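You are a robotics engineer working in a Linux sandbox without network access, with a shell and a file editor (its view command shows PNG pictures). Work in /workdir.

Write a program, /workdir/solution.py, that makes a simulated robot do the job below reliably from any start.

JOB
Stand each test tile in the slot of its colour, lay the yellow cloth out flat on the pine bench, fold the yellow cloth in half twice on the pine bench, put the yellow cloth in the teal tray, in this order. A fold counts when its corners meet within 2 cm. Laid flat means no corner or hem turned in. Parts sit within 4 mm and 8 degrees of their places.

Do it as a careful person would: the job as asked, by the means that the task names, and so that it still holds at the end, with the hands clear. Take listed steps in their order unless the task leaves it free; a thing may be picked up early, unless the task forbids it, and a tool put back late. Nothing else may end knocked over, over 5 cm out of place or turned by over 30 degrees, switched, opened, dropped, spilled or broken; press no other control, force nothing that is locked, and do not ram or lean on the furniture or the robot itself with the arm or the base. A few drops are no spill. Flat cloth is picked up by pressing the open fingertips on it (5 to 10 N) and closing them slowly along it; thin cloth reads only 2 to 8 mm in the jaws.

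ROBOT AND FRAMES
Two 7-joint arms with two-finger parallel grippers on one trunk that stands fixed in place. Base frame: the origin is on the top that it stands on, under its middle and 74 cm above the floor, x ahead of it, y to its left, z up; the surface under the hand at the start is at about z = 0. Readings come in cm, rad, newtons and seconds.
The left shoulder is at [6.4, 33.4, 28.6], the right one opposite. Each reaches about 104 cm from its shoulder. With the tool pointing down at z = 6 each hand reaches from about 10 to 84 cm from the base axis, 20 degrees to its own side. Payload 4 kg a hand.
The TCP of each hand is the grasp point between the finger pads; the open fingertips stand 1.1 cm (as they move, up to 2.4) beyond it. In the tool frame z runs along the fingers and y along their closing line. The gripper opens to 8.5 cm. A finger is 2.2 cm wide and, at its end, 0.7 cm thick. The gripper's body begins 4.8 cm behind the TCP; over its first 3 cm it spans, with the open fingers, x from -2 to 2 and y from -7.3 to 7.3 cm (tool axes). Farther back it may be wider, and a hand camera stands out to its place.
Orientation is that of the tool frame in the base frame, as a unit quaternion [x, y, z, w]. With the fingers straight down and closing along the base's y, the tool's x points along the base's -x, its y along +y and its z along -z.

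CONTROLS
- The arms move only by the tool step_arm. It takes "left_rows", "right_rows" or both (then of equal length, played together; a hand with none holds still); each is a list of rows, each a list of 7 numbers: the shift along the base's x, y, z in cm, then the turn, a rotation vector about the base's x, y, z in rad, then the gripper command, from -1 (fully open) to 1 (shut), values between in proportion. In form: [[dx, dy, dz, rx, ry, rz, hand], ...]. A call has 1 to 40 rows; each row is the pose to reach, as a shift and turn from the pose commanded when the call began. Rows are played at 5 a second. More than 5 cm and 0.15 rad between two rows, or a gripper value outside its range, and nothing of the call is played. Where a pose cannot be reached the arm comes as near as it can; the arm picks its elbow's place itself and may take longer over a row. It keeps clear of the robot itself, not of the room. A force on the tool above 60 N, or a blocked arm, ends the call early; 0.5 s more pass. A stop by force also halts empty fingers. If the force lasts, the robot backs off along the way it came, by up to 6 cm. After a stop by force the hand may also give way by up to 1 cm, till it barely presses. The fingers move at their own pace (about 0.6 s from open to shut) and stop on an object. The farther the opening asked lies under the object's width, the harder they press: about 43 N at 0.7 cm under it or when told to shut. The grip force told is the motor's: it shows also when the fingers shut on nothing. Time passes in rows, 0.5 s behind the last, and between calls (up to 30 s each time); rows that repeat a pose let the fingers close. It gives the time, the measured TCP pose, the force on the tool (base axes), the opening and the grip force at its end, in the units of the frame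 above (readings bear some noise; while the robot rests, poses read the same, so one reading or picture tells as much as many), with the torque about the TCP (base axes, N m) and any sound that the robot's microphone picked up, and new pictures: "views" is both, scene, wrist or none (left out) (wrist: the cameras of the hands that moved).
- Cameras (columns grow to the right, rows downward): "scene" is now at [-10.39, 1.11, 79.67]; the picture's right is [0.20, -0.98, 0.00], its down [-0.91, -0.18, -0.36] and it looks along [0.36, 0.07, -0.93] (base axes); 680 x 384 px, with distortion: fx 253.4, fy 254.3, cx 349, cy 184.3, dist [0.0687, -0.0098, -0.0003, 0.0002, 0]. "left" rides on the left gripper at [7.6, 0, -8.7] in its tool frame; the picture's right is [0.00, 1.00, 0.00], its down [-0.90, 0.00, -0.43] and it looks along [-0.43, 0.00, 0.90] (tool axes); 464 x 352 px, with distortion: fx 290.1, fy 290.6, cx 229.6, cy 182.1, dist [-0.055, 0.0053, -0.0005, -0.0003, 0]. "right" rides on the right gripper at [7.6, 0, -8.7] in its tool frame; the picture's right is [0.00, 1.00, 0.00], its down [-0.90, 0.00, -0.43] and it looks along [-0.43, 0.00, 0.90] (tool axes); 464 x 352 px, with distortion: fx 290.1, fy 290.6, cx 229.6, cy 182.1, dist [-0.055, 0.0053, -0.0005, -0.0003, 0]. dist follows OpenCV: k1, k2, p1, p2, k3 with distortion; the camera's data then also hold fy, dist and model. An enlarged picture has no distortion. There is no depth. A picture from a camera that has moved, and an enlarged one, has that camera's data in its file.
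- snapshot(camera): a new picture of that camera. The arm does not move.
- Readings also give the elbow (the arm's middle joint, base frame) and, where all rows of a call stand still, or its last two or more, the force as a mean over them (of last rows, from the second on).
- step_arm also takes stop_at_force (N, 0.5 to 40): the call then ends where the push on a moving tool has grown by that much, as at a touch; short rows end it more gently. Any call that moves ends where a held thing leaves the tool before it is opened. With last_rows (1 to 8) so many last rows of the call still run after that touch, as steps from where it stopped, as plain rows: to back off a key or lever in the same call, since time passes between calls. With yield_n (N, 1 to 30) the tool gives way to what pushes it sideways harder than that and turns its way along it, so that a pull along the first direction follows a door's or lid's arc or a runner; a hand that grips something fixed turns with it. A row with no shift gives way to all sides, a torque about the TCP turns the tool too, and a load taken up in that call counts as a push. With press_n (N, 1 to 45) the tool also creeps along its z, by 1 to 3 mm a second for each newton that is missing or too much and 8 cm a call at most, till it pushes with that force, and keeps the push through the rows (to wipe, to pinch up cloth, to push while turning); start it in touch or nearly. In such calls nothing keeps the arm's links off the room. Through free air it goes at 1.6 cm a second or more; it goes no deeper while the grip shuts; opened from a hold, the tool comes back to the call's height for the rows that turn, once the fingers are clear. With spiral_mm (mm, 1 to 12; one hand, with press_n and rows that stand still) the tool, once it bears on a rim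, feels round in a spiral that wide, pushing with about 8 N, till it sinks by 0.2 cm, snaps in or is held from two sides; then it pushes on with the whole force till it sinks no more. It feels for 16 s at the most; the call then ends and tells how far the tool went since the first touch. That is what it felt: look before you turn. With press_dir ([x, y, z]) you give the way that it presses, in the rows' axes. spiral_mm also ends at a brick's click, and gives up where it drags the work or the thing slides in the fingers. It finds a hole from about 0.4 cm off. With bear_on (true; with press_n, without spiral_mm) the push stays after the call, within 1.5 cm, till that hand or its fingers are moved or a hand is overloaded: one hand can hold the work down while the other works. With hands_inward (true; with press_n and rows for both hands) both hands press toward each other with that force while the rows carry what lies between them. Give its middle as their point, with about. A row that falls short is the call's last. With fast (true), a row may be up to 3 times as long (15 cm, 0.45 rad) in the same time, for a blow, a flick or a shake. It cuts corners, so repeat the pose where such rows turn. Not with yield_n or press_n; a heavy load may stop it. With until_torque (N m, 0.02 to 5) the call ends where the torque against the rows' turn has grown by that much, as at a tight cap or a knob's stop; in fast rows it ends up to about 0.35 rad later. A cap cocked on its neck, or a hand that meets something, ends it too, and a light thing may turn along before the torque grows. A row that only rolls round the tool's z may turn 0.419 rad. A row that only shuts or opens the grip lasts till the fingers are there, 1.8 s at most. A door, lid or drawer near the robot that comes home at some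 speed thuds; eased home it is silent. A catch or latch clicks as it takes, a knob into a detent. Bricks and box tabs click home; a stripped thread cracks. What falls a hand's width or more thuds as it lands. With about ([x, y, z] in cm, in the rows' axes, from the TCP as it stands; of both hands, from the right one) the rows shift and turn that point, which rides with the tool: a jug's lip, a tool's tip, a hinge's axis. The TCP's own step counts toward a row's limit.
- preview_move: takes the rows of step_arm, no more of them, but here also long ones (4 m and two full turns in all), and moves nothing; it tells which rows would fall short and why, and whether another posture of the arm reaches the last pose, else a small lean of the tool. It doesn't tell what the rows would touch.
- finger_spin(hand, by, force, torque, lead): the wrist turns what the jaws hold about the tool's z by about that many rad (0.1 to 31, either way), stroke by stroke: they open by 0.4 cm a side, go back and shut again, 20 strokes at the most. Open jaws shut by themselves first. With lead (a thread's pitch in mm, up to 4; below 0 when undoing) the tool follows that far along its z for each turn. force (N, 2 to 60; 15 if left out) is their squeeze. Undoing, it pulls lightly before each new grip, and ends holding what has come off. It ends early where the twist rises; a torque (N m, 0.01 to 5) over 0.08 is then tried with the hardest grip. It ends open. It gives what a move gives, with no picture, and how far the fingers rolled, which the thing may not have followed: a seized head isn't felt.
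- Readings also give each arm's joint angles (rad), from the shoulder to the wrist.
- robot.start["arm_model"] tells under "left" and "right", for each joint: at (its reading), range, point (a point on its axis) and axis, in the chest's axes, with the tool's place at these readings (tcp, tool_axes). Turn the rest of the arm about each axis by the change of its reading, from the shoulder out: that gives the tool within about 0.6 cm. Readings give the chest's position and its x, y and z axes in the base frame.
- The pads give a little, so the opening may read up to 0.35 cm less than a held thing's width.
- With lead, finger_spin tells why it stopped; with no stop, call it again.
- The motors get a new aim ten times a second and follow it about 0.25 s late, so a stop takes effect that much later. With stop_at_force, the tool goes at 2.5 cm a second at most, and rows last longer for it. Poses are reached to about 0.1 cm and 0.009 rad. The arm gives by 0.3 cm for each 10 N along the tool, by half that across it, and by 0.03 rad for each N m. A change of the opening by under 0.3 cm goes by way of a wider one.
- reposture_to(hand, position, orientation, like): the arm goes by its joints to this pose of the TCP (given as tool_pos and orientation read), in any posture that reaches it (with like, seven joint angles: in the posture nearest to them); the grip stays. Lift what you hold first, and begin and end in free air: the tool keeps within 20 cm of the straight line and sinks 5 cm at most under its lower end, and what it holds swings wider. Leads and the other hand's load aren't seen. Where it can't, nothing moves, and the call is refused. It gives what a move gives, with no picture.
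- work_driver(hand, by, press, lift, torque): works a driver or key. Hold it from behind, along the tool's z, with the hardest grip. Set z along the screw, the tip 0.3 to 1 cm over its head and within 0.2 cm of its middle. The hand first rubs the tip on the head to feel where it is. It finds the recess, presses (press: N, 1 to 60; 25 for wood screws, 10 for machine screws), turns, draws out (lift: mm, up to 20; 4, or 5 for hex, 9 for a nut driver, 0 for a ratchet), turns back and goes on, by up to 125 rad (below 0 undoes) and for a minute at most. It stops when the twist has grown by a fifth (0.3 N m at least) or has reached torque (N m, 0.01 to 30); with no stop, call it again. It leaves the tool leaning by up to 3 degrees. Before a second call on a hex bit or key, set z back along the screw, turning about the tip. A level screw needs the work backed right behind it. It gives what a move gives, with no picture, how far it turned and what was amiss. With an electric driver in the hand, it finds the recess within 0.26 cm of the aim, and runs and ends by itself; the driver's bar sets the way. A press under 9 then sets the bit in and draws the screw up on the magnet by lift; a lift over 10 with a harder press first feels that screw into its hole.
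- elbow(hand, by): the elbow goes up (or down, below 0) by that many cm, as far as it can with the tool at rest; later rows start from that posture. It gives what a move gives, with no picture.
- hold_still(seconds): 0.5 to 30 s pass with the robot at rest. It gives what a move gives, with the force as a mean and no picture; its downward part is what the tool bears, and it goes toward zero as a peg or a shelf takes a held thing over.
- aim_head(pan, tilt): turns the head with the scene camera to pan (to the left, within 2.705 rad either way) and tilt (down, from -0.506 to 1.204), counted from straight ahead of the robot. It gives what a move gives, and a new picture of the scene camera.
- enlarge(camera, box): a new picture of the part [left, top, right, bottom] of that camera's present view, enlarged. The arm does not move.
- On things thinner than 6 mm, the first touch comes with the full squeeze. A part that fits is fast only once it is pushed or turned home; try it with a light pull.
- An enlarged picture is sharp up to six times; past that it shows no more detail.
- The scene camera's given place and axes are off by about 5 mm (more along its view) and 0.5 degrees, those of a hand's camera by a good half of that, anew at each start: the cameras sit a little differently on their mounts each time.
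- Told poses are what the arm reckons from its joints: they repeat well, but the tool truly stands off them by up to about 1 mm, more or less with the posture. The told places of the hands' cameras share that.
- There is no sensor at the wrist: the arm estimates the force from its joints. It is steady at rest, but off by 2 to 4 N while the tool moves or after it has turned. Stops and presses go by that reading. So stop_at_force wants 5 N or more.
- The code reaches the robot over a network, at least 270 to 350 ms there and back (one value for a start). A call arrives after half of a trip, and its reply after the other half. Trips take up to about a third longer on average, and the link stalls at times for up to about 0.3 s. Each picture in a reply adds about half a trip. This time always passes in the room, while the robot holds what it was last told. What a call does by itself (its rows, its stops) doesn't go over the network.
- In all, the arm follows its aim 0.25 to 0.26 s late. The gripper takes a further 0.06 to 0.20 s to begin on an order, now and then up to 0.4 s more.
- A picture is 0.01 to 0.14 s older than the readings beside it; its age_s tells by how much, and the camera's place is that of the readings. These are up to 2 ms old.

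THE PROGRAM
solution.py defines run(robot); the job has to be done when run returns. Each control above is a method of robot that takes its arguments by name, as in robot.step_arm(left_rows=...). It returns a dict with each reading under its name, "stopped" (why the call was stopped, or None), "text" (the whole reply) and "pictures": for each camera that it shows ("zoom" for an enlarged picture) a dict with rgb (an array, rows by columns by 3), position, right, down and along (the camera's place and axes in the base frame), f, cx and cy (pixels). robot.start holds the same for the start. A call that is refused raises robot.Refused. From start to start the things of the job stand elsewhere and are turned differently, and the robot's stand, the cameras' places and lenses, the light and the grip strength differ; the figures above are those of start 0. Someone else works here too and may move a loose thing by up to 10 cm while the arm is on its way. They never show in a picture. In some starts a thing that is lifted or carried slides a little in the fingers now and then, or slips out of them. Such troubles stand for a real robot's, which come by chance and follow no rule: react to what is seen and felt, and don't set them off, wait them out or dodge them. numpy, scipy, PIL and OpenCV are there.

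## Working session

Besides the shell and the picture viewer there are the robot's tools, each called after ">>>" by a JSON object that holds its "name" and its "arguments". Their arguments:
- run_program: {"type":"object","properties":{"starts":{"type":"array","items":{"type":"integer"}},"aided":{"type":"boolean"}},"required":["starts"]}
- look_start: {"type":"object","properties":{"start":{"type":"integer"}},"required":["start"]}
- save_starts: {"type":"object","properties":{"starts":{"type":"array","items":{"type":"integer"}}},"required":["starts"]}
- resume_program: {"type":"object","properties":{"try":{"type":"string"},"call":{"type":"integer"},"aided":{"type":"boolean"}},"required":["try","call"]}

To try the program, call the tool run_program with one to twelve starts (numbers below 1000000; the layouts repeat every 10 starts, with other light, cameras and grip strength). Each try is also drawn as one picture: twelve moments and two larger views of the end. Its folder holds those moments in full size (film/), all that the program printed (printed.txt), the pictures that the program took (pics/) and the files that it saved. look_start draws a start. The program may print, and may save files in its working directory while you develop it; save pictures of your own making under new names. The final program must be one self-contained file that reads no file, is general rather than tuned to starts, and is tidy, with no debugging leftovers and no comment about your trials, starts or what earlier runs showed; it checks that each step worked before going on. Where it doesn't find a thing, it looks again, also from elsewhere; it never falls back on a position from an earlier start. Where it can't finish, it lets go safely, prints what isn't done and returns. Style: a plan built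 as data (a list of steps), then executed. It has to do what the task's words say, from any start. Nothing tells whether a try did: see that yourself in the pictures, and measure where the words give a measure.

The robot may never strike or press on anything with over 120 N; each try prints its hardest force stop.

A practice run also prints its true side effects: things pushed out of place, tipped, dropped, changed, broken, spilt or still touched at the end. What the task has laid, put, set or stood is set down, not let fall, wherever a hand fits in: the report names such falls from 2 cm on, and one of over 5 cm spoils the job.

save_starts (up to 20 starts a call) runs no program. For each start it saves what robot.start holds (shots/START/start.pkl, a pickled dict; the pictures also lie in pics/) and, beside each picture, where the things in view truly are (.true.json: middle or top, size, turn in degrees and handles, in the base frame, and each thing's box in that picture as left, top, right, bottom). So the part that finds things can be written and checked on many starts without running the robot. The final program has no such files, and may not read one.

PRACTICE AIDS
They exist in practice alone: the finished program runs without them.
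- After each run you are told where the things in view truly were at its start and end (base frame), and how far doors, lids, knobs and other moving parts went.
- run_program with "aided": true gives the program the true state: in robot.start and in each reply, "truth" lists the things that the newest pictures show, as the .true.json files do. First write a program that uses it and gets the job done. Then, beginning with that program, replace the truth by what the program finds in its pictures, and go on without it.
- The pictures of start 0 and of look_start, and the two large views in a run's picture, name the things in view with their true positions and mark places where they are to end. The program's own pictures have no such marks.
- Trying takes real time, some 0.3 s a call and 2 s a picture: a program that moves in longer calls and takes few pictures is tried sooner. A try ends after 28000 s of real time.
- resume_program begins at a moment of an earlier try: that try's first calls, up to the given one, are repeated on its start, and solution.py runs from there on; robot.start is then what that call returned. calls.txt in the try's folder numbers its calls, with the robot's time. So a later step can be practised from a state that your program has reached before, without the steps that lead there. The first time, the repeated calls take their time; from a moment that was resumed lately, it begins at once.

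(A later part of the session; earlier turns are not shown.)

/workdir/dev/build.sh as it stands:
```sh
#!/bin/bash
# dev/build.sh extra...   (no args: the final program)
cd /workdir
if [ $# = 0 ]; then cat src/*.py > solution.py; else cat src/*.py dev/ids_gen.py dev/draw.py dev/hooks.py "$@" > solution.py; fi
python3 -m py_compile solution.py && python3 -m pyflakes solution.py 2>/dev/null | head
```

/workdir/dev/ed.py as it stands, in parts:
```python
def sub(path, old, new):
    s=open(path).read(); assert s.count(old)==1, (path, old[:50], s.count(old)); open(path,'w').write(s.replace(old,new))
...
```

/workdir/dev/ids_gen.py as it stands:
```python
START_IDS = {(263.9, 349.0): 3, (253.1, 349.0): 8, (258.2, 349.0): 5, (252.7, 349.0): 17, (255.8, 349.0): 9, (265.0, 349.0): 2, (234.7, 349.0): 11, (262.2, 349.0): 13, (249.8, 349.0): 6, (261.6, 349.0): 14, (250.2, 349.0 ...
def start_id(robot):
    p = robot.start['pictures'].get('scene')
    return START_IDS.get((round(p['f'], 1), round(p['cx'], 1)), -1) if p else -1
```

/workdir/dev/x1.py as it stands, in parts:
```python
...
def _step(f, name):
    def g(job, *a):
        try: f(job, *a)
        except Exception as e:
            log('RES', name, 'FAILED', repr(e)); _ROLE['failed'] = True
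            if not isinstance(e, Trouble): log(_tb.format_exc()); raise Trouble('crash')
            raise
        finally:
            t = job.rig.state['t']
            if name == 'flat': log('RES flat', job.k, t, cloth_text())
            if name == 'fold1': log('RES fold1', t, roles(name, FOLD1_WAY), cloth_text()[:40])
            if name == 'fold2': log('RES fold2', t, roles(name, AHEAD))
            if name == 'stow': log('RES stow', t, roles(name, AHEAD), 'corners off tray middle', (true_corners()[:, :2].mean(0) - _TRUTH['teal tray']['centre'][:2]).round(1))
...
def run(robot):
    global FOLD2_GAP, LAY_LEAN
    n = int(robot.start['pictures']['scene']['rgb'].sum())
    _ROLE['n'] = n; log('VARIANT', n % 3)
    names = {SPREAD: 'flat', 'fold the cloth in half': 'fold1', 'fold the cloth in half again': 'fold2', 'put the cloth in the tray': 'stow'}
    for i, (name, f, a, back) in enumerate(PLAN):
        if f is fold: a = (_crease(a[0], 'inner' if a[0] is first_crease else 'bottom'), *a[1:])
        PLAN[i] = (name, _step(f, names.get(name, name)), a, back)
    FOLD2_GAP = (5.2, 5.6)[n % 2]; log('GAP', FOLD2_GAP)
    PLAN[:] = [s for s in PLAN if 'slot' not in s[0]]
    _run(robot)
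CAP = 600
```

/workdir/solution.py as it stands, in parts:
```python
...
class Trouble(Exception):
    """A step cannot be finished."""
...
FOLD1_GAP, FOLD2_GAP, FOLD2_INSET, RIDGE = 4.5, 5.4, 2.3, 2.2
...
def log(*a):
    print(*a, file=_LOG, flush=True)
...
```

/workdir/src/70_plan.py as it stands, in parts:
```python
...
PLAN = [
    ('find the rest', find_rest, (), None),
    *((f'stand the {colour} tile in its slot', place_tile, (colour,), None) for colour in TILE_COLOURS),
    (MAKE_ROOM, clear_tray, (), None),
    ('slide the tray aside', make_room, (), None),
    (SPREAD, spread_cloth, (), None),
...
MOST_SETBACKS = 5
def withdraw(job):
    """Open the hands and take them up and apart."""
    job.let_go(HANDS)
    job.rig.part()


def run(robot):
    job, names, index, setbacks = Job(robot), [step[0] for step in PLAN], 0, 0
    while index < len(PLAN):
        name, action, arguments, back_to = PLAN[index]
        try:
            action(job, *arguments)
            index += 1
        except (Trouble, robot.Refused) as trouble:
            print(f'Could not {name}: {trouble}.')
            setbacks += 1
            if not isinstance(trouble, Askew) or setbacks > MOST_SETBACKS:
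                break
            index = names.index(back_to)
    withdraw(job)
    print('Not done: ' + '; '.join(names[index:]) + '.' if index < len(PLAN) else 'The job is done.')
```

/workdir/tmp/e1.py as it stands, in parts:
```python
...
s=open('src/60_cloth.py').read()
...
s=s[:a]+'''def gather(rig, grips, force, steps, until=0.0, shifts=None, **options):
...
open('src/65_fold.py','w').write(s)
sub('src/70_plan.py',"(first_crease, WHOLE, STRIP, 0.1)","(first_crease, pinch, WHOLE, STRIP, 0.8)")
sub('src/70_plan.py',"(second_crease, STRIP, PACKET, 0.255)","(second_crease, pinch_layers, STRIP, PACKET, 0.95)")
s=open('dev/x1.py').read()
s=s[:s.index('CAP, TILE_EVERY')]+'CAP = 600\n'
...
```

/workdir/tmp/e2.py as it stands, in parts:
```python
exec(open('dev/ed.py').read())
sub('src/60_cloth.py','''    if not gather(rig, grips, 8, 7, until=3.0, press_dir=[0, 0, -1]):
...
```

```bash
cd /workdir; cat src/65_fold.py src/55_tiles.py; cat dev/hooks.py
```

```text
# ---------------------------------------------------------------- folding and stowing

FOLD1_WAY, AHEAD = toward(np.radians(50)), np.array([1.0, 0])
PACKET_X, RUNWAY, LAY_LEAN = 27.0, 19.0, 0.6
SCOOP_GAP, SCOOP_DEPTH = 3.0, 2.4
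FOLD1_GAP, FOLD2_GAP, FOLD2_INSET, RIDGE = 4.5, 5.2, 2.3, 2.2
WHOLE, STRIP, PACKET = np.array([SIDE, SIDE]), np.array([SIDE / 2, SIDE]), np.array([SIDE / 2, SIDE / 2])


def release(rig, way):
    """Open the fingers a little and move on, so that the upper one strokes the held ridge down."""
    path = ((0, 0.1, 0.6, 0), (0.1, 0.3, 1.6, 0), (0.2, 0.35, 1.6, 0), (0.5, 0.35, 1.6, 0), (1.3, 0.25, 1.6, 0.1),
            (2.2, 0.1, 1.6, 0.2), (3.2, 0.1, 1.6, 0.3), (4, 0.3, 1.6, 0.3), (4.5, 5, 1.6, 0.3))
    rig.move({hand: [altered(p, xy=p[:2] + way * on, z=p[2] + up, lean=p[4:6] - way * back, gap=gap)
                     for on, up, gap, back in path] for hand, p in rig.aim.items()}, despite_loss=True)


def lay_by_crease(rig, end, way, drop):
    """Lift a held crease until the cloth hangs by drop, then drag it down along way to the poses end.

    The hems meet the bench at a shallow slope, so that both of them trail. The wrists lean ahead,
    so that both halves leave the fingers straight and come out equally long."""
    def station(back, z):
        lean = LAY_LEAN * unit(way + AHEAD * np.interp(end['right'][0] - way[0] * back, [15, 33], [1, 0]))
        return {hand: altered(p, xy=p[:2] - way * back, z=z, lean=p[4:6] + lean) for hand, p in end.items()}

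    held = {hand: rig.aim[hand] for hand in HANDS}
    lifting = [{hand: altered(p, z=drop * 0.7) for hand, p in held.items()}, *swing(held, station(RUNWAY, 0), [drop + 3.5] * 4)]
    laying = [station(RUNWAY - on, z) for on, z in ((0, drop + 0.6), (2.5, drop - 0.2), (7.5, drop - 1.3), (10, drop - 3.5),
                                                    (RUNWAY - 1.5, end['right'][2] + 0.8), (RUNWAY, end['right'][2]))]
    arrived = carry(rig, lifting, step=2.5) and carry(rig, laying, step=1.3) and holds(rig, HANDS)
    release(rig, way)
    return arrived


def turned(grips, turn, middle, z):
    """The shut grips, turned together about their middle and put with it at a new place."""
    centre, matrix = np.mean([p[:2] for p in grips.values()], 0), np.c_[toward(turn), across(toward(turn))]
    return {hand: altered(p, middle + matrix @ (p[:2] - centre), z, p[3] + turn, matrix @ p[4:6], 0)
            for hand, p in grips.items()}


def first_crease(job, cloth):
    """Grips at the middles of the side hems; the strip is laid aslant, where both arms reach across it."""
    shape, side = Quadrangle(cloth), across(cloth.rectangle()[1])
    ends = {'left': shape.edge(side)[0], 'right': shape.edge(-side)[0]}
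    side = unit(ends['left'] - ends['right'])
    grips = {hand: eased(hand, pose(ends[hand] - sign * side * 1.9, 0, heading(side), gap=FOLD1_GAP), side, 0.3)
             for sign, hand in zip((1, -1), HANDS)}
    return grips, -across(side), FOLD1_WAY, job.place + [0, 3]


def second_crease(job, cloth):
    """Grips across the strip; the hand at its open side stands upright to gather both layers."""
    hem, side = Quadrangle(cloth).edge(-FOLD1_WAY)
    grips = {'left': pose(hem + side * (cloth.rectangle()[2].min() - 1.9), 0, heading(side) + PI, side * 0.35, FOLD2_GAP),
             'right': pose(hem + side * FOLD2_INSET, 0, heading(side), gap=FOLD2_GAP)}
    return grips, -across(side), AHEAD, np.array([max(PACKET_X, job.tray_home[0] - 20), job.tray_home[1] + 1])


def expect(cloth, sizes, slack=0.0):
    if not has_shape(cloth, sizes, slack):
        raise Askew('the cloth does not lie square')
    return cloth


def fold(job, crease, grasp, before, after, lay_z):
    """Fold the cloth in half by lifting its middle line and laying it down again."""
    for attempt in range(7):
        cloth = expect(job.find('cloth'), before, 0.15)
        grips, axis, way, place = crease(job, cloth)
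        if take(job, cloth, grips, 1.0 + 0.2 * attempt, grasp):
            end = turned(grips, wrap(heading(way) - heading(axis)), place + way * (SIDE / 4 - RIDGE), lay_z)
            job.last_seen['cloth'] = place
            if not lay_by_crease(job.rig, end, way, SIDE / 2 - RIDGE):
                raise Askew('the cloth slipped while it was folded')
            return expect(job.find('cloth'), after)
    raise Askew('the fingers do not get hold of the cloth')


def draw_into_tray(rig, goal, way, turn):
    """Raise the held edge, draw the cloth in over the near rim and set it down at the far one."""
    held = {hand: rig.aim[hand] for hand in HANDS}
    end = turned(held, turn, goal + way * (SIDE / 4 - SCOOP_DEPTH), 1.6)
    stations = [{hand: altered(held[hand] + share * (end[hand] - held[hand]), z=z) for hand in HANDS}
                for share, z in ((0.03, 3.5), (0.12, 6), (0.5, 7), (0.8, 5), (1, 2.6), (1, 1.6))]
    arrived = carry(rig, stations, step=1.3) and holds(rig, HANDS)
    opened = {hand: altered(rig.aim[hand], gap=2.4) for hand in HANDS}
    rig.move({hand: [p, p, p, altered(p, xy=p[:2] + 0.5 * way, z=3), altered(p, xy=p[:2] + 2 * way, z=HOVER_Z)]
              for hand, p in opened.items()})
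    return arrived


def stow(job):
    """Take the folded cloth by its last crease and draw it into the tray."""
    for attempt, (z, tilt) in enumerate(((0.4, 0.2), (0.25, 0.08), (0.15, 0.02), (0.25, 0.08), (0.1, 0))):
        goal, way, _ = job.find('tray').rectangle()
        cloth = expect(job.find('cloth'), PACKET, 0.3)
        if ((goal - cloth.outline) @ way).min() < TRAY_HALF + FINGER_ROOM - 0.7:
            raise Askew('there is no room for a finger between the cloth and the tray')
        middle, axis, sizes = cloth.rectangle()
        side, crease, half = across(axis), middle + axis * (sizes[0] / 2 - SCOOP_DEPTH + SCOOP_GAP / 2), sizes[1] / 2
        grips = {'left': pose(crease + side * (half - 2), z + 0.25, heading(side) + PI, side * 0.3 + axis * tilt, SCOOP_GAP),
                 'right': pose(crease - side * (half - 2), z, heading(side), axis * tilt - side * 0.05, SCOOP_GAP)}
        if not job.hover(grips, cloth, 1.8 + 0.4 * attempt):
            continue
        if not scoop(job.rig, grips, axis):
            job.let_go(HANDS)
            continue
        job.last_seen['cloth'] = goal
        if not draw_into_tray(job.rig, goal, way, heading(way) - heading(axis)):
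            raise Askew('the cloth slipped on its way to the tray')
        cloth = expect(job.find('cloth'), PACKET, 0.5)
        goal, way, _ = Patch(cloth.picture, 'teal', goal, TRAY_RIM_Z).rectangle()
        if np.abs((cloth.outline - goal) @ np.c_[way, across(way)]).max() > TRAY_HALF:
            raise Askew('the cloth does not lie within the tray')
        return
    raise Askew('the fingers do not get hold of the folded cloth')


# ---------------------------------------------------------------- placing the tiles

TILE_GRIP_DEPTH, TILE_GAP = 2.6, 3.4
TILE_HANG = TILE_WIDTH - TILE_GRIP_DEPTH


def find_rest(job):
    """Find the rest and, from views of it from three sides, how the right camera sits."""
    rig = job.rig
    for y in [hint[1] + 6 for hint in job.tile_hints[:1]] + [-70, -40, -90, -10]:
        views, spot = [], np.array([WORK_X, y])
        for yaw, height in ((0, 42), (PI, 36), (PI / 2, 29)):
            picture = rig.look(spot, height, [yaw], job.aside('left', spot[1] + 50))
            found = rest_in(picture, job.rest)
            if found:
                job.rest, spot = found[0], found[0].middle
                views.append((picture, found[1]))
        error = camera_error(views, job.rest) if len(views) > 1 else None
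        if error is not None:
            rig.camera_error = error
            job.rest = (rest_in(corrected(views[-1][0], error), job.rest) or [job.rest])[0]
            return
    raise Trouble('the rest with its slots is not to be seen')


def rest_unmoved(job, picture, least):
    return len(job.rest.matches(marks_in(picture), 0.35)) >= least


def tile_yaw(angle):
    """The yaw that closes the fingers across a tile of this heading."""
    return PI / 2 + wrap(angle - PI / 2, PI)


def free_spot(job):
    """The middle of the bare bench between the rest and the tray."""
    edge, tray = job.rest.footprint(1.5)[:, 1].max(), job.last_seen['tray']
    return np.array([WORK_X - 2, edge + (11 if tray is None else np.clip((tray[1] - TRAY_HALF - edge) / 2, 7, 11))])


def survey_tile(job, colour):
    """Look at the rest and round it until the tile is seen; at last a leaning tile passes as a lying one."""
    tiles_at = job.rest.middle if job.tiles_at is None else job.tiles_at
    for beside, height, turn, worst in ((tiles_at, 38, 0, 0.25), (free_spot(job), 50, 0, 0.25), (tiles_at, 44, PI / 2, 0.25),
                                        (tiles_at, 44, -PI / 2, 0.25), (tiles_at, 50, 0, 0.9)):
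        picture = job.rig.look((job.rest.middle + beside) / 2, height + 6 * (job.tiles_at is None),
                               [tile_yaw(job.rest.angle + PI / 2) + turn])
        found = rest_in(picture, job.rest)
        if not found:
            continue
        if len(found[1]) >= 6 or not rest_unmoved(job, picture, 3):
            job.rest = found[0]
        tile = tile_in(picture, colour, job.rest, job.rest.middle, 32, worst)
        if tile:
            return tile if tile.misfit < 0.25 else Tile(tile.middle, tile.angle, job.rest.ground(tile.middle) + TILE_THICKNESS)
    raise Trouble(f'the {colour} tile is not to be seen')


def is_seated(rest, colour, tile):
    return (abs(tile.top - SLOT_FLOOR_Z - TILE_WIDTH) < 0.1 and length(tile.middle - rest.slot(colour)) < 0.5
            and abs(wrap(tile.angle - rest.angle - PI / 2, PI)) < 0.14)


def holds_tile(rig):
    return abs(rig.gap('right') - TILE_THICKNESS) < 0.45


def pick_tile(job, colour, tile):
    """Look again from just above a standing tile and grip its top; give the grip, or None."""
    rig = job.rig
    above = pose(tile.middle, tile.top + 5, tile_yaw(tile.angle), gap=OPEN)
    if not rig.move({'right': above}, hold=2, views='wrist'):
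        return None
    near = tile_in(rig.picture('right'), colour, job.rest, tile.middle, 6)
    if not near or not near.standing or length(near.middle - tile.middle) > 1.5:
        return None
    grip = pose(near.middle, near.top - TILE_GRIP_DEPTH, tile_yaw(near.angle), gap=TILE_GAP)
    rig.move({'right': [altered(grip, z=near.top + z) for z in (4.5, 4, 3, 2, 1)]})
    if rig.move({'right': grip}, step=0.9):
        rig.move({'right': altered(grip, gap=0)}, hold=1)
        if holds_tile(rig):
            return altered(grip, gap=0)
    job.let_go(['right'], TILE_GAP)
    return None


def lower_tile(rig, floor):
    """Lower the held tile until it bears; tell whether it came down to the floor."""
    rig.move({'right': altered(rig.aim['right'], z=floor + TILE_HANG - 0.2)}, step=0.5, stop_at_force=8)
    return rig.measured('right')[2] < floor + TILE_HANG + 0.5


def seat_tile(job, colour, grip):
    """Carry the held tile over the others and lower it into its slot, or else put it back."""
    rig, rest = job.rig, job.rest
    over = SLOT_FLOOR_Z + TILE_WIDTH + 0.6 + TILE_HANG
    above = pose(rest.slot(colour), REST_Z + 0.7 + TILE_HANG, tile_yaw(rest.angle + PI / 2))
    rig.move({'right': [altered(grip, z=over), altered(grip, z=over + 0.1), altered(above, z=over + 0.1),
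                        altered(above, z=over)]}, step=2.2, hold=1, views='wrist')
    if holds_tile(rig):
        if rest_unmoved(job, rig.picture('right'), 2):
            rig.move({'right': above}, step=1.5)
            if lower_tile(rig, SLOT_FLOOR_Z):
                return job.let_go(['right'], 2.6)
        rig.move({'right': [altered(rig.aim['right'], z=over), altered(grip, z=over), altered(grip, z=grip[2] + 1.2)]}, step=2.2)
        lower_tile(rig, grip[2] - TILE_HANG)
    job.let_go(['right'], TILE_GAP)


def shift_by_edges(job, grip, end):
    """Grip a lying tile by two opposite edges and set it down with the hand at end; tell whether it got there."""
    rig, held = job.rig, False
    if rig.travel({'right': altered(grip, z=grip[2] + 5)}):
        rig.move({'right': grip}, step=0.8, stop_at_force=12)
    if rig.aim['right'][2] < grip[2] + 1:
        rig.move({'right': altered(rig.aim['right'], gap=0)}, hold=3)
        way = [altered(grip, z=12, gap=0), altered(end, z=12), altered(end, z=end[2] + 4)]
        held = rig.gap('right') > 1 and rig.move({'right': way}, step=2.2) and rig.gap('right') > 1
    if held:
        rig.move({'right': altered(end, z=end[2] - 0.2)}, step=0.5, stop_at_force=8)
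    job.let_go(['right'], 8)
    return held


def raise_tile(job, colour, tile, attempt):
    """Bring a fallen tile to the bare bench, take it there with the wrist leaning and tip it upright."""
    spot, yaw, lean = free_spot(job), 1.25, PI / 4
    clear_of_row = job.rest.angle + wrap(tile.angle - job.rest.angle, PI / 2) + attempt % 2 * PI / 2
    grip = pose(tile.middle, tile.top - TILE_THICKNESS - 0.2, tile_yaw(clear_of_row), gap=8)
    if shift_by_edges(job, grip, pose(spot, -0.2, yaw)):
        tile = tile_in(job.rig.look(spot, 26, [PI / 2]), colour, job.rest, spot, 8)
        if tile and not tile.standing:
            way = toward(yaw + wrap(tile.angle - yaw, PI / 2))
            shift_by_edges(job, pose(tile.middle + 0.8 * way, 0.7, heading(way), way * lean, 8),
                           pose(spot, TILE_WIDTH / 2 + 0.8, heading(way), -way * lean))


def place_tile(job, colour):
    falls = itertools.count()
    for _ in range(9):
        tile = survey_tile(job, colour)
        if is_seated(job.rest, colour, tile):
            return
        if job.tiles_at is None:
            job.tiles_at = tile.middle
        if not tile.standing:
            raise_tile(job, colour, tile, next(falls))
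        elif (grip := pick_tile(job, colour, tile)) is not None:
            seat_tile(job, colour, grip)
    raise Trouble(f'the {colour} tile does not go into its slot')


# ---- dev hooks
import json as _json, traceback as _tb, time as _time
_LOG = open('log.txt', 'w')
def log(*a):
    print(*a, file=_LOG, flush=True)
_TRUTH = {}
def true_corners():
    t = _TRUTH.get('yellow cloth'); return np.array(t['own_corners']) if t else None
def cloth_text():
    t = _TRUTH.get('yellow cloth')
    if not t: return ''
    c = np.array(t['own_corners']); d = lambda i, j: np.linalg.norm(c[i] - c[j])
    return 'open %.2f sides %s diag %.1f %.1f z %s' % (t['lies_open'], [round(float(d(i, (i + 1) % 4)), 1) for i in range(4)], d(0, 2), d(1, 3), c[:, 2].tolist())
_call = Rig.call
def _logged(self, control, **k):
    try: r = _call(self, control, **k)
    except self.robot.Refused as e: log('REFUSED', control, str(e)[:200]); raise
    self.n = getattr(self, 'n', 0) + 1
    if control == 'preview_move':
        log('   > preview', self.n, r['text'][:330].replace('\n', ' | ')); return r
    for t in r.get('truth') or []:
        old = _TRUTH.get(t['name']); _TRUTH[t['name']] = t
        if old and 'centre' in t and t['name'] != 'yellow cloth' and (length(np.subtract(t['centre'], old['centre'])) > 0.15 or t.get('tilt') != old.get('tilt')):
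            log('      moved', t['name'], old['centre'], '->', t['centre'], t.get('yaw'), t.get('tilt'))
    who = [f.name for f in _tb.extract_stack() if f.name not in ('_logged', 'press', 'play', 'move', 'travel', 'wrapper', '<module>', '<lambda>')][-2:]
    c = true_corners()
    log('#%d %.1f' % (self.n, self.state['t']), '/'.join(who), *['%s%s g%.2f F%.0f' % (h[0], (self.measured(h)[:6].round(2)).tolist(), self.gap(h), self.state[h + '_wrist_force'][2]) for h in HANDS if h + '_rows' in k],
        c.tolist() if c is not None and who[-1] in ('gather', 'raise_ridge', 'pinch_layers', 'pinch', 'unpinch', 'carry', 'release', 'stow', 'look', 'tug', 'draw_into_tray', 'scoop', 'untuck', 'stroke') else '', 'STOP ' + r['stopped'][:200] if r.get('stopped') else '')
    for h in HANDS:
        q, e = self.state[h + '_joint angles'], np.array(self.state[h + '_elbow'])
        off = length(e - arm_points(h, self.aim[h])[0][9])
        if control == 'reposture_to' and h == k['hand']: log('      REPO', np.round(q, 1).tolist(), e.round().tolist(), np.round(k['like'], 1).tolist(), self.measured(h).round(1).tolist())
        if h + '_rows' in k and (abs(q[0]) > 2.3 or abs(q[2]) > 2.3 or abs(q[4]) > 2.3 or e[0] < 0 or r.get('stopped')): log('      POST', h, np.round(q, 1).tolist(), e.round().tolist())
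    if 'short' in (r.get('text') or '') or 'spiral_mm' in k: log('      TEXT', [l for l in r['text'].split('\n') if 'short' in l], [np.round(self.state[h + '_elbow']).tolist() for h in HANDS])
    return r
Rig.call = _logged
_find = Job.find
def _found(self, thing, yaws=None):
    p = _find(self, thing, yaws); r = p.rectangle()
    if thing == 'cloth':
        self.k = getattr(self, 'k', 0) + 1
        cv2.imwrite('c%02d.png' % self.k, draw_patch(p.picture, p, true=true_corners(), half=22))
        log('== cloth', self.k, 't', self.rig.state['t'], r[0].round(1), r[2].round(1), 'misfit', np.round([Quadrangle(p).bluntness, Quadrangle(p).waviness], 2), cloth_text())
    else: log('== tray', r[0].round(2), round(np.degrees(heading(r[1])), 1), r[2].round(1), _TRUTH.get('teal tray', {}).get('centre'), _TRUTH.get('teal tray', {}).get('yaw'))
    return p
Job.find = _found
def _spy(name, show):
    f = globals()[name]
    def wrapper(*a, **k):
        t0 = _time.process_time(); r = f(*a, **k); log('   >', name, show(r, *a), '(%.1fs)' % (_time.process_time() - t0)); return r
    globals()[name] = wrapper
_spy('tile_in', lambda t, p, c, *a: (c, t and (t.middle.round(2).tolist(), round(float(np.degrees(t.angle % PI)), 1), t.top), [_TRUTH.get(c + ' test tile', {}).get(k) for k in ('centre', 'yaw', 'tilt')]))
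_spy('rest_in', lambda r, *a: (r and (r[0].middle.round(2).tolist(), round(float(np.degrees(r[0].angle)), 1), len(r[1])), [_TRUTH.get('curing rest', {}).get(k) for k in ('centre', 'yaw')]))
_spy('camera_error', lambda r, *a: r if r is None else r.round(4).tolist())
_spy('rest_unmoved', lambda r, *a: r)
_un = Patch.unmoved
def _unm(self, p, slack):
    r = _un(self, p, slack)
    if not r: log('   > MOVED?', self.colour)
    return r
Patch.unmoved = _unm
```

```bash
cd /workdir; python3 - <<'E'
exec(open('dev/ed.py').read())
sub('src/70_plan.py', """            setbacks += 1
            if not isinstance(trouble, Askew) or setbacks > MOST_SETBACKS:
                break
            index = names.index(back_to)
""", """            setbacks += 1
            if setbacks > MOST_SETBACKS or not isinstance(trouble, (Askew, robot.Refused)):
                break
            withdraw(job)
            if isinstance(trouble, Askew):
                index = names.index(back_to)
""")
sub('dev/x1.py', """    FOLD2_GAP = (5.2, 5.6)[n % 2]; log('GAP', FOLD2_GAP)
    PLAN[:] = [s for s in PLAN if 'slot' not in s[0]]
""", "")
sub('dev/x1.py', "CAP = 600", "CAP = 950")
sub('dev/x1.py', "if not isinstance(e, Trouble): log(_tb.format_exc()); raise Trouble('crash')", "if not isinstance(e, Trouble): log(_tb.format_exc())\n            if not isinstance(e, (Trouble, job.rig.robot.Refused)): raise Trouble('crash')")
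E
cat src/*.py tmp/notiles.py > solution.py; timeout 300 python3 dev/mock.py 0 2>&1 | tail -15; cat tmp/notiles.py; cat src/30_shape.py
```

```text
REACH right 25.2 [ 22. -24.   3.] ['play', 'move', 'set_down', 'lay_by_hold']
The job is done.
done 433.0999999999999 [ 47.39972067 -14.90000085]
STOW_Z=0.5
PLAN[:] = [s for s in PLAN if 'slot' not in s[0]]
# ---------------------------------------------------------------- the cloth's outline

SIDE = 27.6


def stretch(cloth, index, start, end):
    """The outline from start to end, in cm along it from its point of this index."""
    steps = np.arange(start / cloth.CELL, end / cloth.CELL, np.sign(end - start)).astype(int)
    return cloth.outline[(index + steps) % len(cloth.outline)]


def line_through(points):
    """Middle, direction and roughness of a run of points."""
    middle = points.mean(0)
    way = np.linalg.svd(points - middle, full_matrices=False)[2][0]
    return middle, way * np.sign(way @ (points[-1] - points[0])), float(np.std((points - middle) @ across(way)))


class Landmark:
    """A point of the outline, the lines that leave it, and how like a true corner it looks."""

    def __init__(self, cloth, index):
        self.index, self.at = index % len(cloth.outline), cloth.outline[index % len(cloth.outline)]
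        a, self.forward, rough_a = line_through(stretch(cloth, index, 0.8, 5))
        b, self.backward, rough_b = line_through(stretch(cloth, index, -0.8, -5))
        angle = (heading(self.backward) - heading(self.forward)) % (2 * PI)
        if 0.8 < angle < 2.2:
            meeting = a + self.forward * np.linalg.solve(np.c_[self.forward, -self.backward], b - a)[0]
            self.at = meeting if length(meeting - self.at) < 0.9 else self.at
        inside = [self.at + u * self.forward + v * self.backward
                  for u, v in itertools.product(np.arange(0.7, 5, 0.5), repeat=2) if u + v < 6.5]
        square = np.exp(-((angle - PI / 2) / 0.33) ** 2 - (max(rough_a, rough_b) / 0.25) ** 2)
        smooth = np.exp(-(cloth.unevenness(inside) / 0.07) ** 2)
        self.trueness = max(square * (0.55 + 0.45 * smooth), np.interp(angle, [1.1, 2.0], [0.4, 0]))


def corners_of(cloth):
    outline, reach = cloth.outline, int(2 / cloth.CELL)
    ahead, behind = np.roll(outline, -reach, 0) - outline, outline - np.roll(outline, reach, 0)
    turn = wrap(np.arctan2(ahead[:, 1], ahead[:, 0]) - np.arctan2(behind[:, 1], behind[:, 0]))
    sharpest = np.max([np.roll(turn, shift) for shift in range(-reach, reach + 1)], 0)
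    return [Landmark(cloth, index) for index in np.flatnonzero((turn == sharpest) & (turn > 0.5))]


def flank_end(cloth, corner, sign):
    """Where the outline stops running straight on from a corner."""
    flank = stretch(cloth, corner.index, 0, sign * SIDE)
    count = 10
    while count < len(flank) and np.abs((flank[:count] - flank[0]) @ across(unit(flank[count] - flank[0]))).max() < 0.7:
        count += 2
    return Landmark(cloth, corner.index + sign * (count - 10))


def straightness(cloth, start, end):
    """Near one where the outline runs straight from start to end, else near zero."""
    run = (end.index - start.index) % len(cloth.outline) * cloth.CELL
    inward = (stretch(cloth, start.index, 0, run) - start.at) @ across(unit(end.at - start.at))
    return np.exp(-(inward.min() / 2) ** 2 - (inward.max() / 3) ** 2)


def pairs_of(cloth, doubtful):
    """Pairs of places to hold, best first, as (merit, straightness, one, other); a whole hem is best."""
    corners = corners_of(cloth)
    pairs = list(itertools.combinations(corners, 2))
    pairs += [(corner, flank_end(cloth, corner, sign)) for corner in corners for sign in (1, -1)]
    rated = []
    for a, b in pairs:
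        span, trueness = length(b.at - a.at), np.sort([a.trueness, b.trueness])
        if span > 14:
            straight = max(straightness(cloth, a, b), straightness(cloth, b, a))
            hem = straight * np.interp(span, [14, 22, 26, SIDE + 0.8, SIDE + 2], [0.3, 0.55, 1, 1, 0])
            merit = trueness @ [0.6, 1] + hem * (0.3 + trueness[1]) + 0.5 * min(span, 24) / 24
            merit -= 0.25 * sum(length(end.at - spot) < 6 for spot in doubtful for end in (a, b))
            rated.append((merit, straight, a, b))
    return sorted(rated, key=lambda pair: -pair[0])


class Quadrangle:
    """The outline as four straight edges: where they meet, and how far the cloth falls short of that."""

    def __init__(self, cloth):
        outline, angle = cloth.outline, heading(cloth.rectangle()[1])
        ends = np.array([(outline @ toward(angle + PI / 4 + k * PI / 2)).argmax() for k in range(4)])
        runs = np.maximum((np.roll(ends, -1) - ends) % len(outline), 10) * cloth.CELL
        edges = [line_through(stretch(cloth, end, 0.12 * run, 0.88 * run)) for end, run in zip(ends, runs)]
        self.tips, self.ways = outline[ends], [edge[1] for edge in edges]
        self.corners = np.array([a + u * np.linalg.lstsq(np.c_[u, -v], b - a, rcond=None)[0][0]
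                                 for (a, u, _), (b, v, _) in zip(edges[-1:] + edges[:-1], edges)])
        self.sides = np.linalg.norm(self.tips - np.roll(self.tips, 1, 0), axis=1)
        self.lacks = cdist(self.corners, outline).min(1)
        self.bluntness, self.waviness = self.lacks.max(), max(edge[2] for edge in edges)

    def off_square(self):
        """How far the worst tip lies from its place in the whole cloth's square."""
        tips = ((self.tips - self.tips.mean(0)) @ [1, 1j]) * (-1j) ** np.arange(4)
        return np.abs(tips - tips.sum() / abs(tips.sum()) * SIDE / np.sqrt(2)).max()

    def edge(self, way):
        """The middle of the edge that faces this way, and the way inward from it."""
        ends = (self.corners + self.tips) / 2
        k = ((ends + np.roll(ends, 1, 0)) @ way).argmax()
        return (ends[k] + ends[k - 1]) / 2, across(unit(self.tips[k] - self.tips[k - 1]))


def blunt_corner(cloth, shape):
    k = shape.lacks.argmax()
    index = np.linalg.norm(cloth.outline - shape.corners[k], axis=1).argmin()
    middle, way, _ = line_through(stretch(cloth, index, -1.2, 1.2))
    return middle, unit(shape.ways[k - 1] - shape.ways[k] - across(way)), shape.bluntness


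def tuck_of(cloth, doubtful):
    """Where a corner or hem seems turned in, as (place, way outward, depth of the flap); or None."""
    shape, found = Quadrangle(cloth), []
    if shape.waviness < 0.3 and shape.bluntness > (0.9 if cloth.area > 0.945 * SIDE ** 2 else 1.7):
        return blunt_corner(cloth, shape)
    for k, edge in itertools.product(range(4), range(2)):
        along = shape.ways[k] if edge else -across(shape.ways[k - 1])
        local = (cloth.outline - shape.corners[k]) @ np.c_[along, across(along)]
        inside = np.minimum(local, SIDE - local)
        lack = gaussian_filter1d(inside.min(1), 3, mode='wrap')
        index = (lack - 0.04 * inside.max(1)).argmax()
        middle, way, _ = line_through(stretch(cloth, index, -1.8, 1.8))
        fit = (np.exp(-(lack / 0.3) ** 2).sum() - (lack < -0.9).sum()) * cloth.CELL
        if lack[index] > 1.4:
            found.append((fit - 25 * sum(length(middle - spot) < 12 for spot in doubtful), middle, -across(way), lack[index]))
    fit, *tuck = max(found, key=lambda tuck: tuck[0], default=(0,))
    if fit > SIDE:
        return tuck
    return blunt_corner(cloth, shape) if shape.bluntness > 2.2 else None


def lies_flat(cloth, slack):
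    shape = Quadrangle(cloth)
    return max(shape.off_square(), shape.bluntness / 0.9, shape.waviness / 0.25, (1 - cloth.area / SIDE ** 2) / 0.03) < 1 + slack


def has_shape(cloth, sizes, slack):
    shape = Quadrangle(cloth)
    spare = np.sort(shape.sides) - np.repeat(sizes, 2)
    return max(spare.max() / 0.5, -spare.min() / 2.3, shape.bluntness / 1.5, shape.waviness / 0.29) < 1 + slack
```

```bash
cd /workdir; dev/build.sh dev/x1.py
```

```text
(no output)
```

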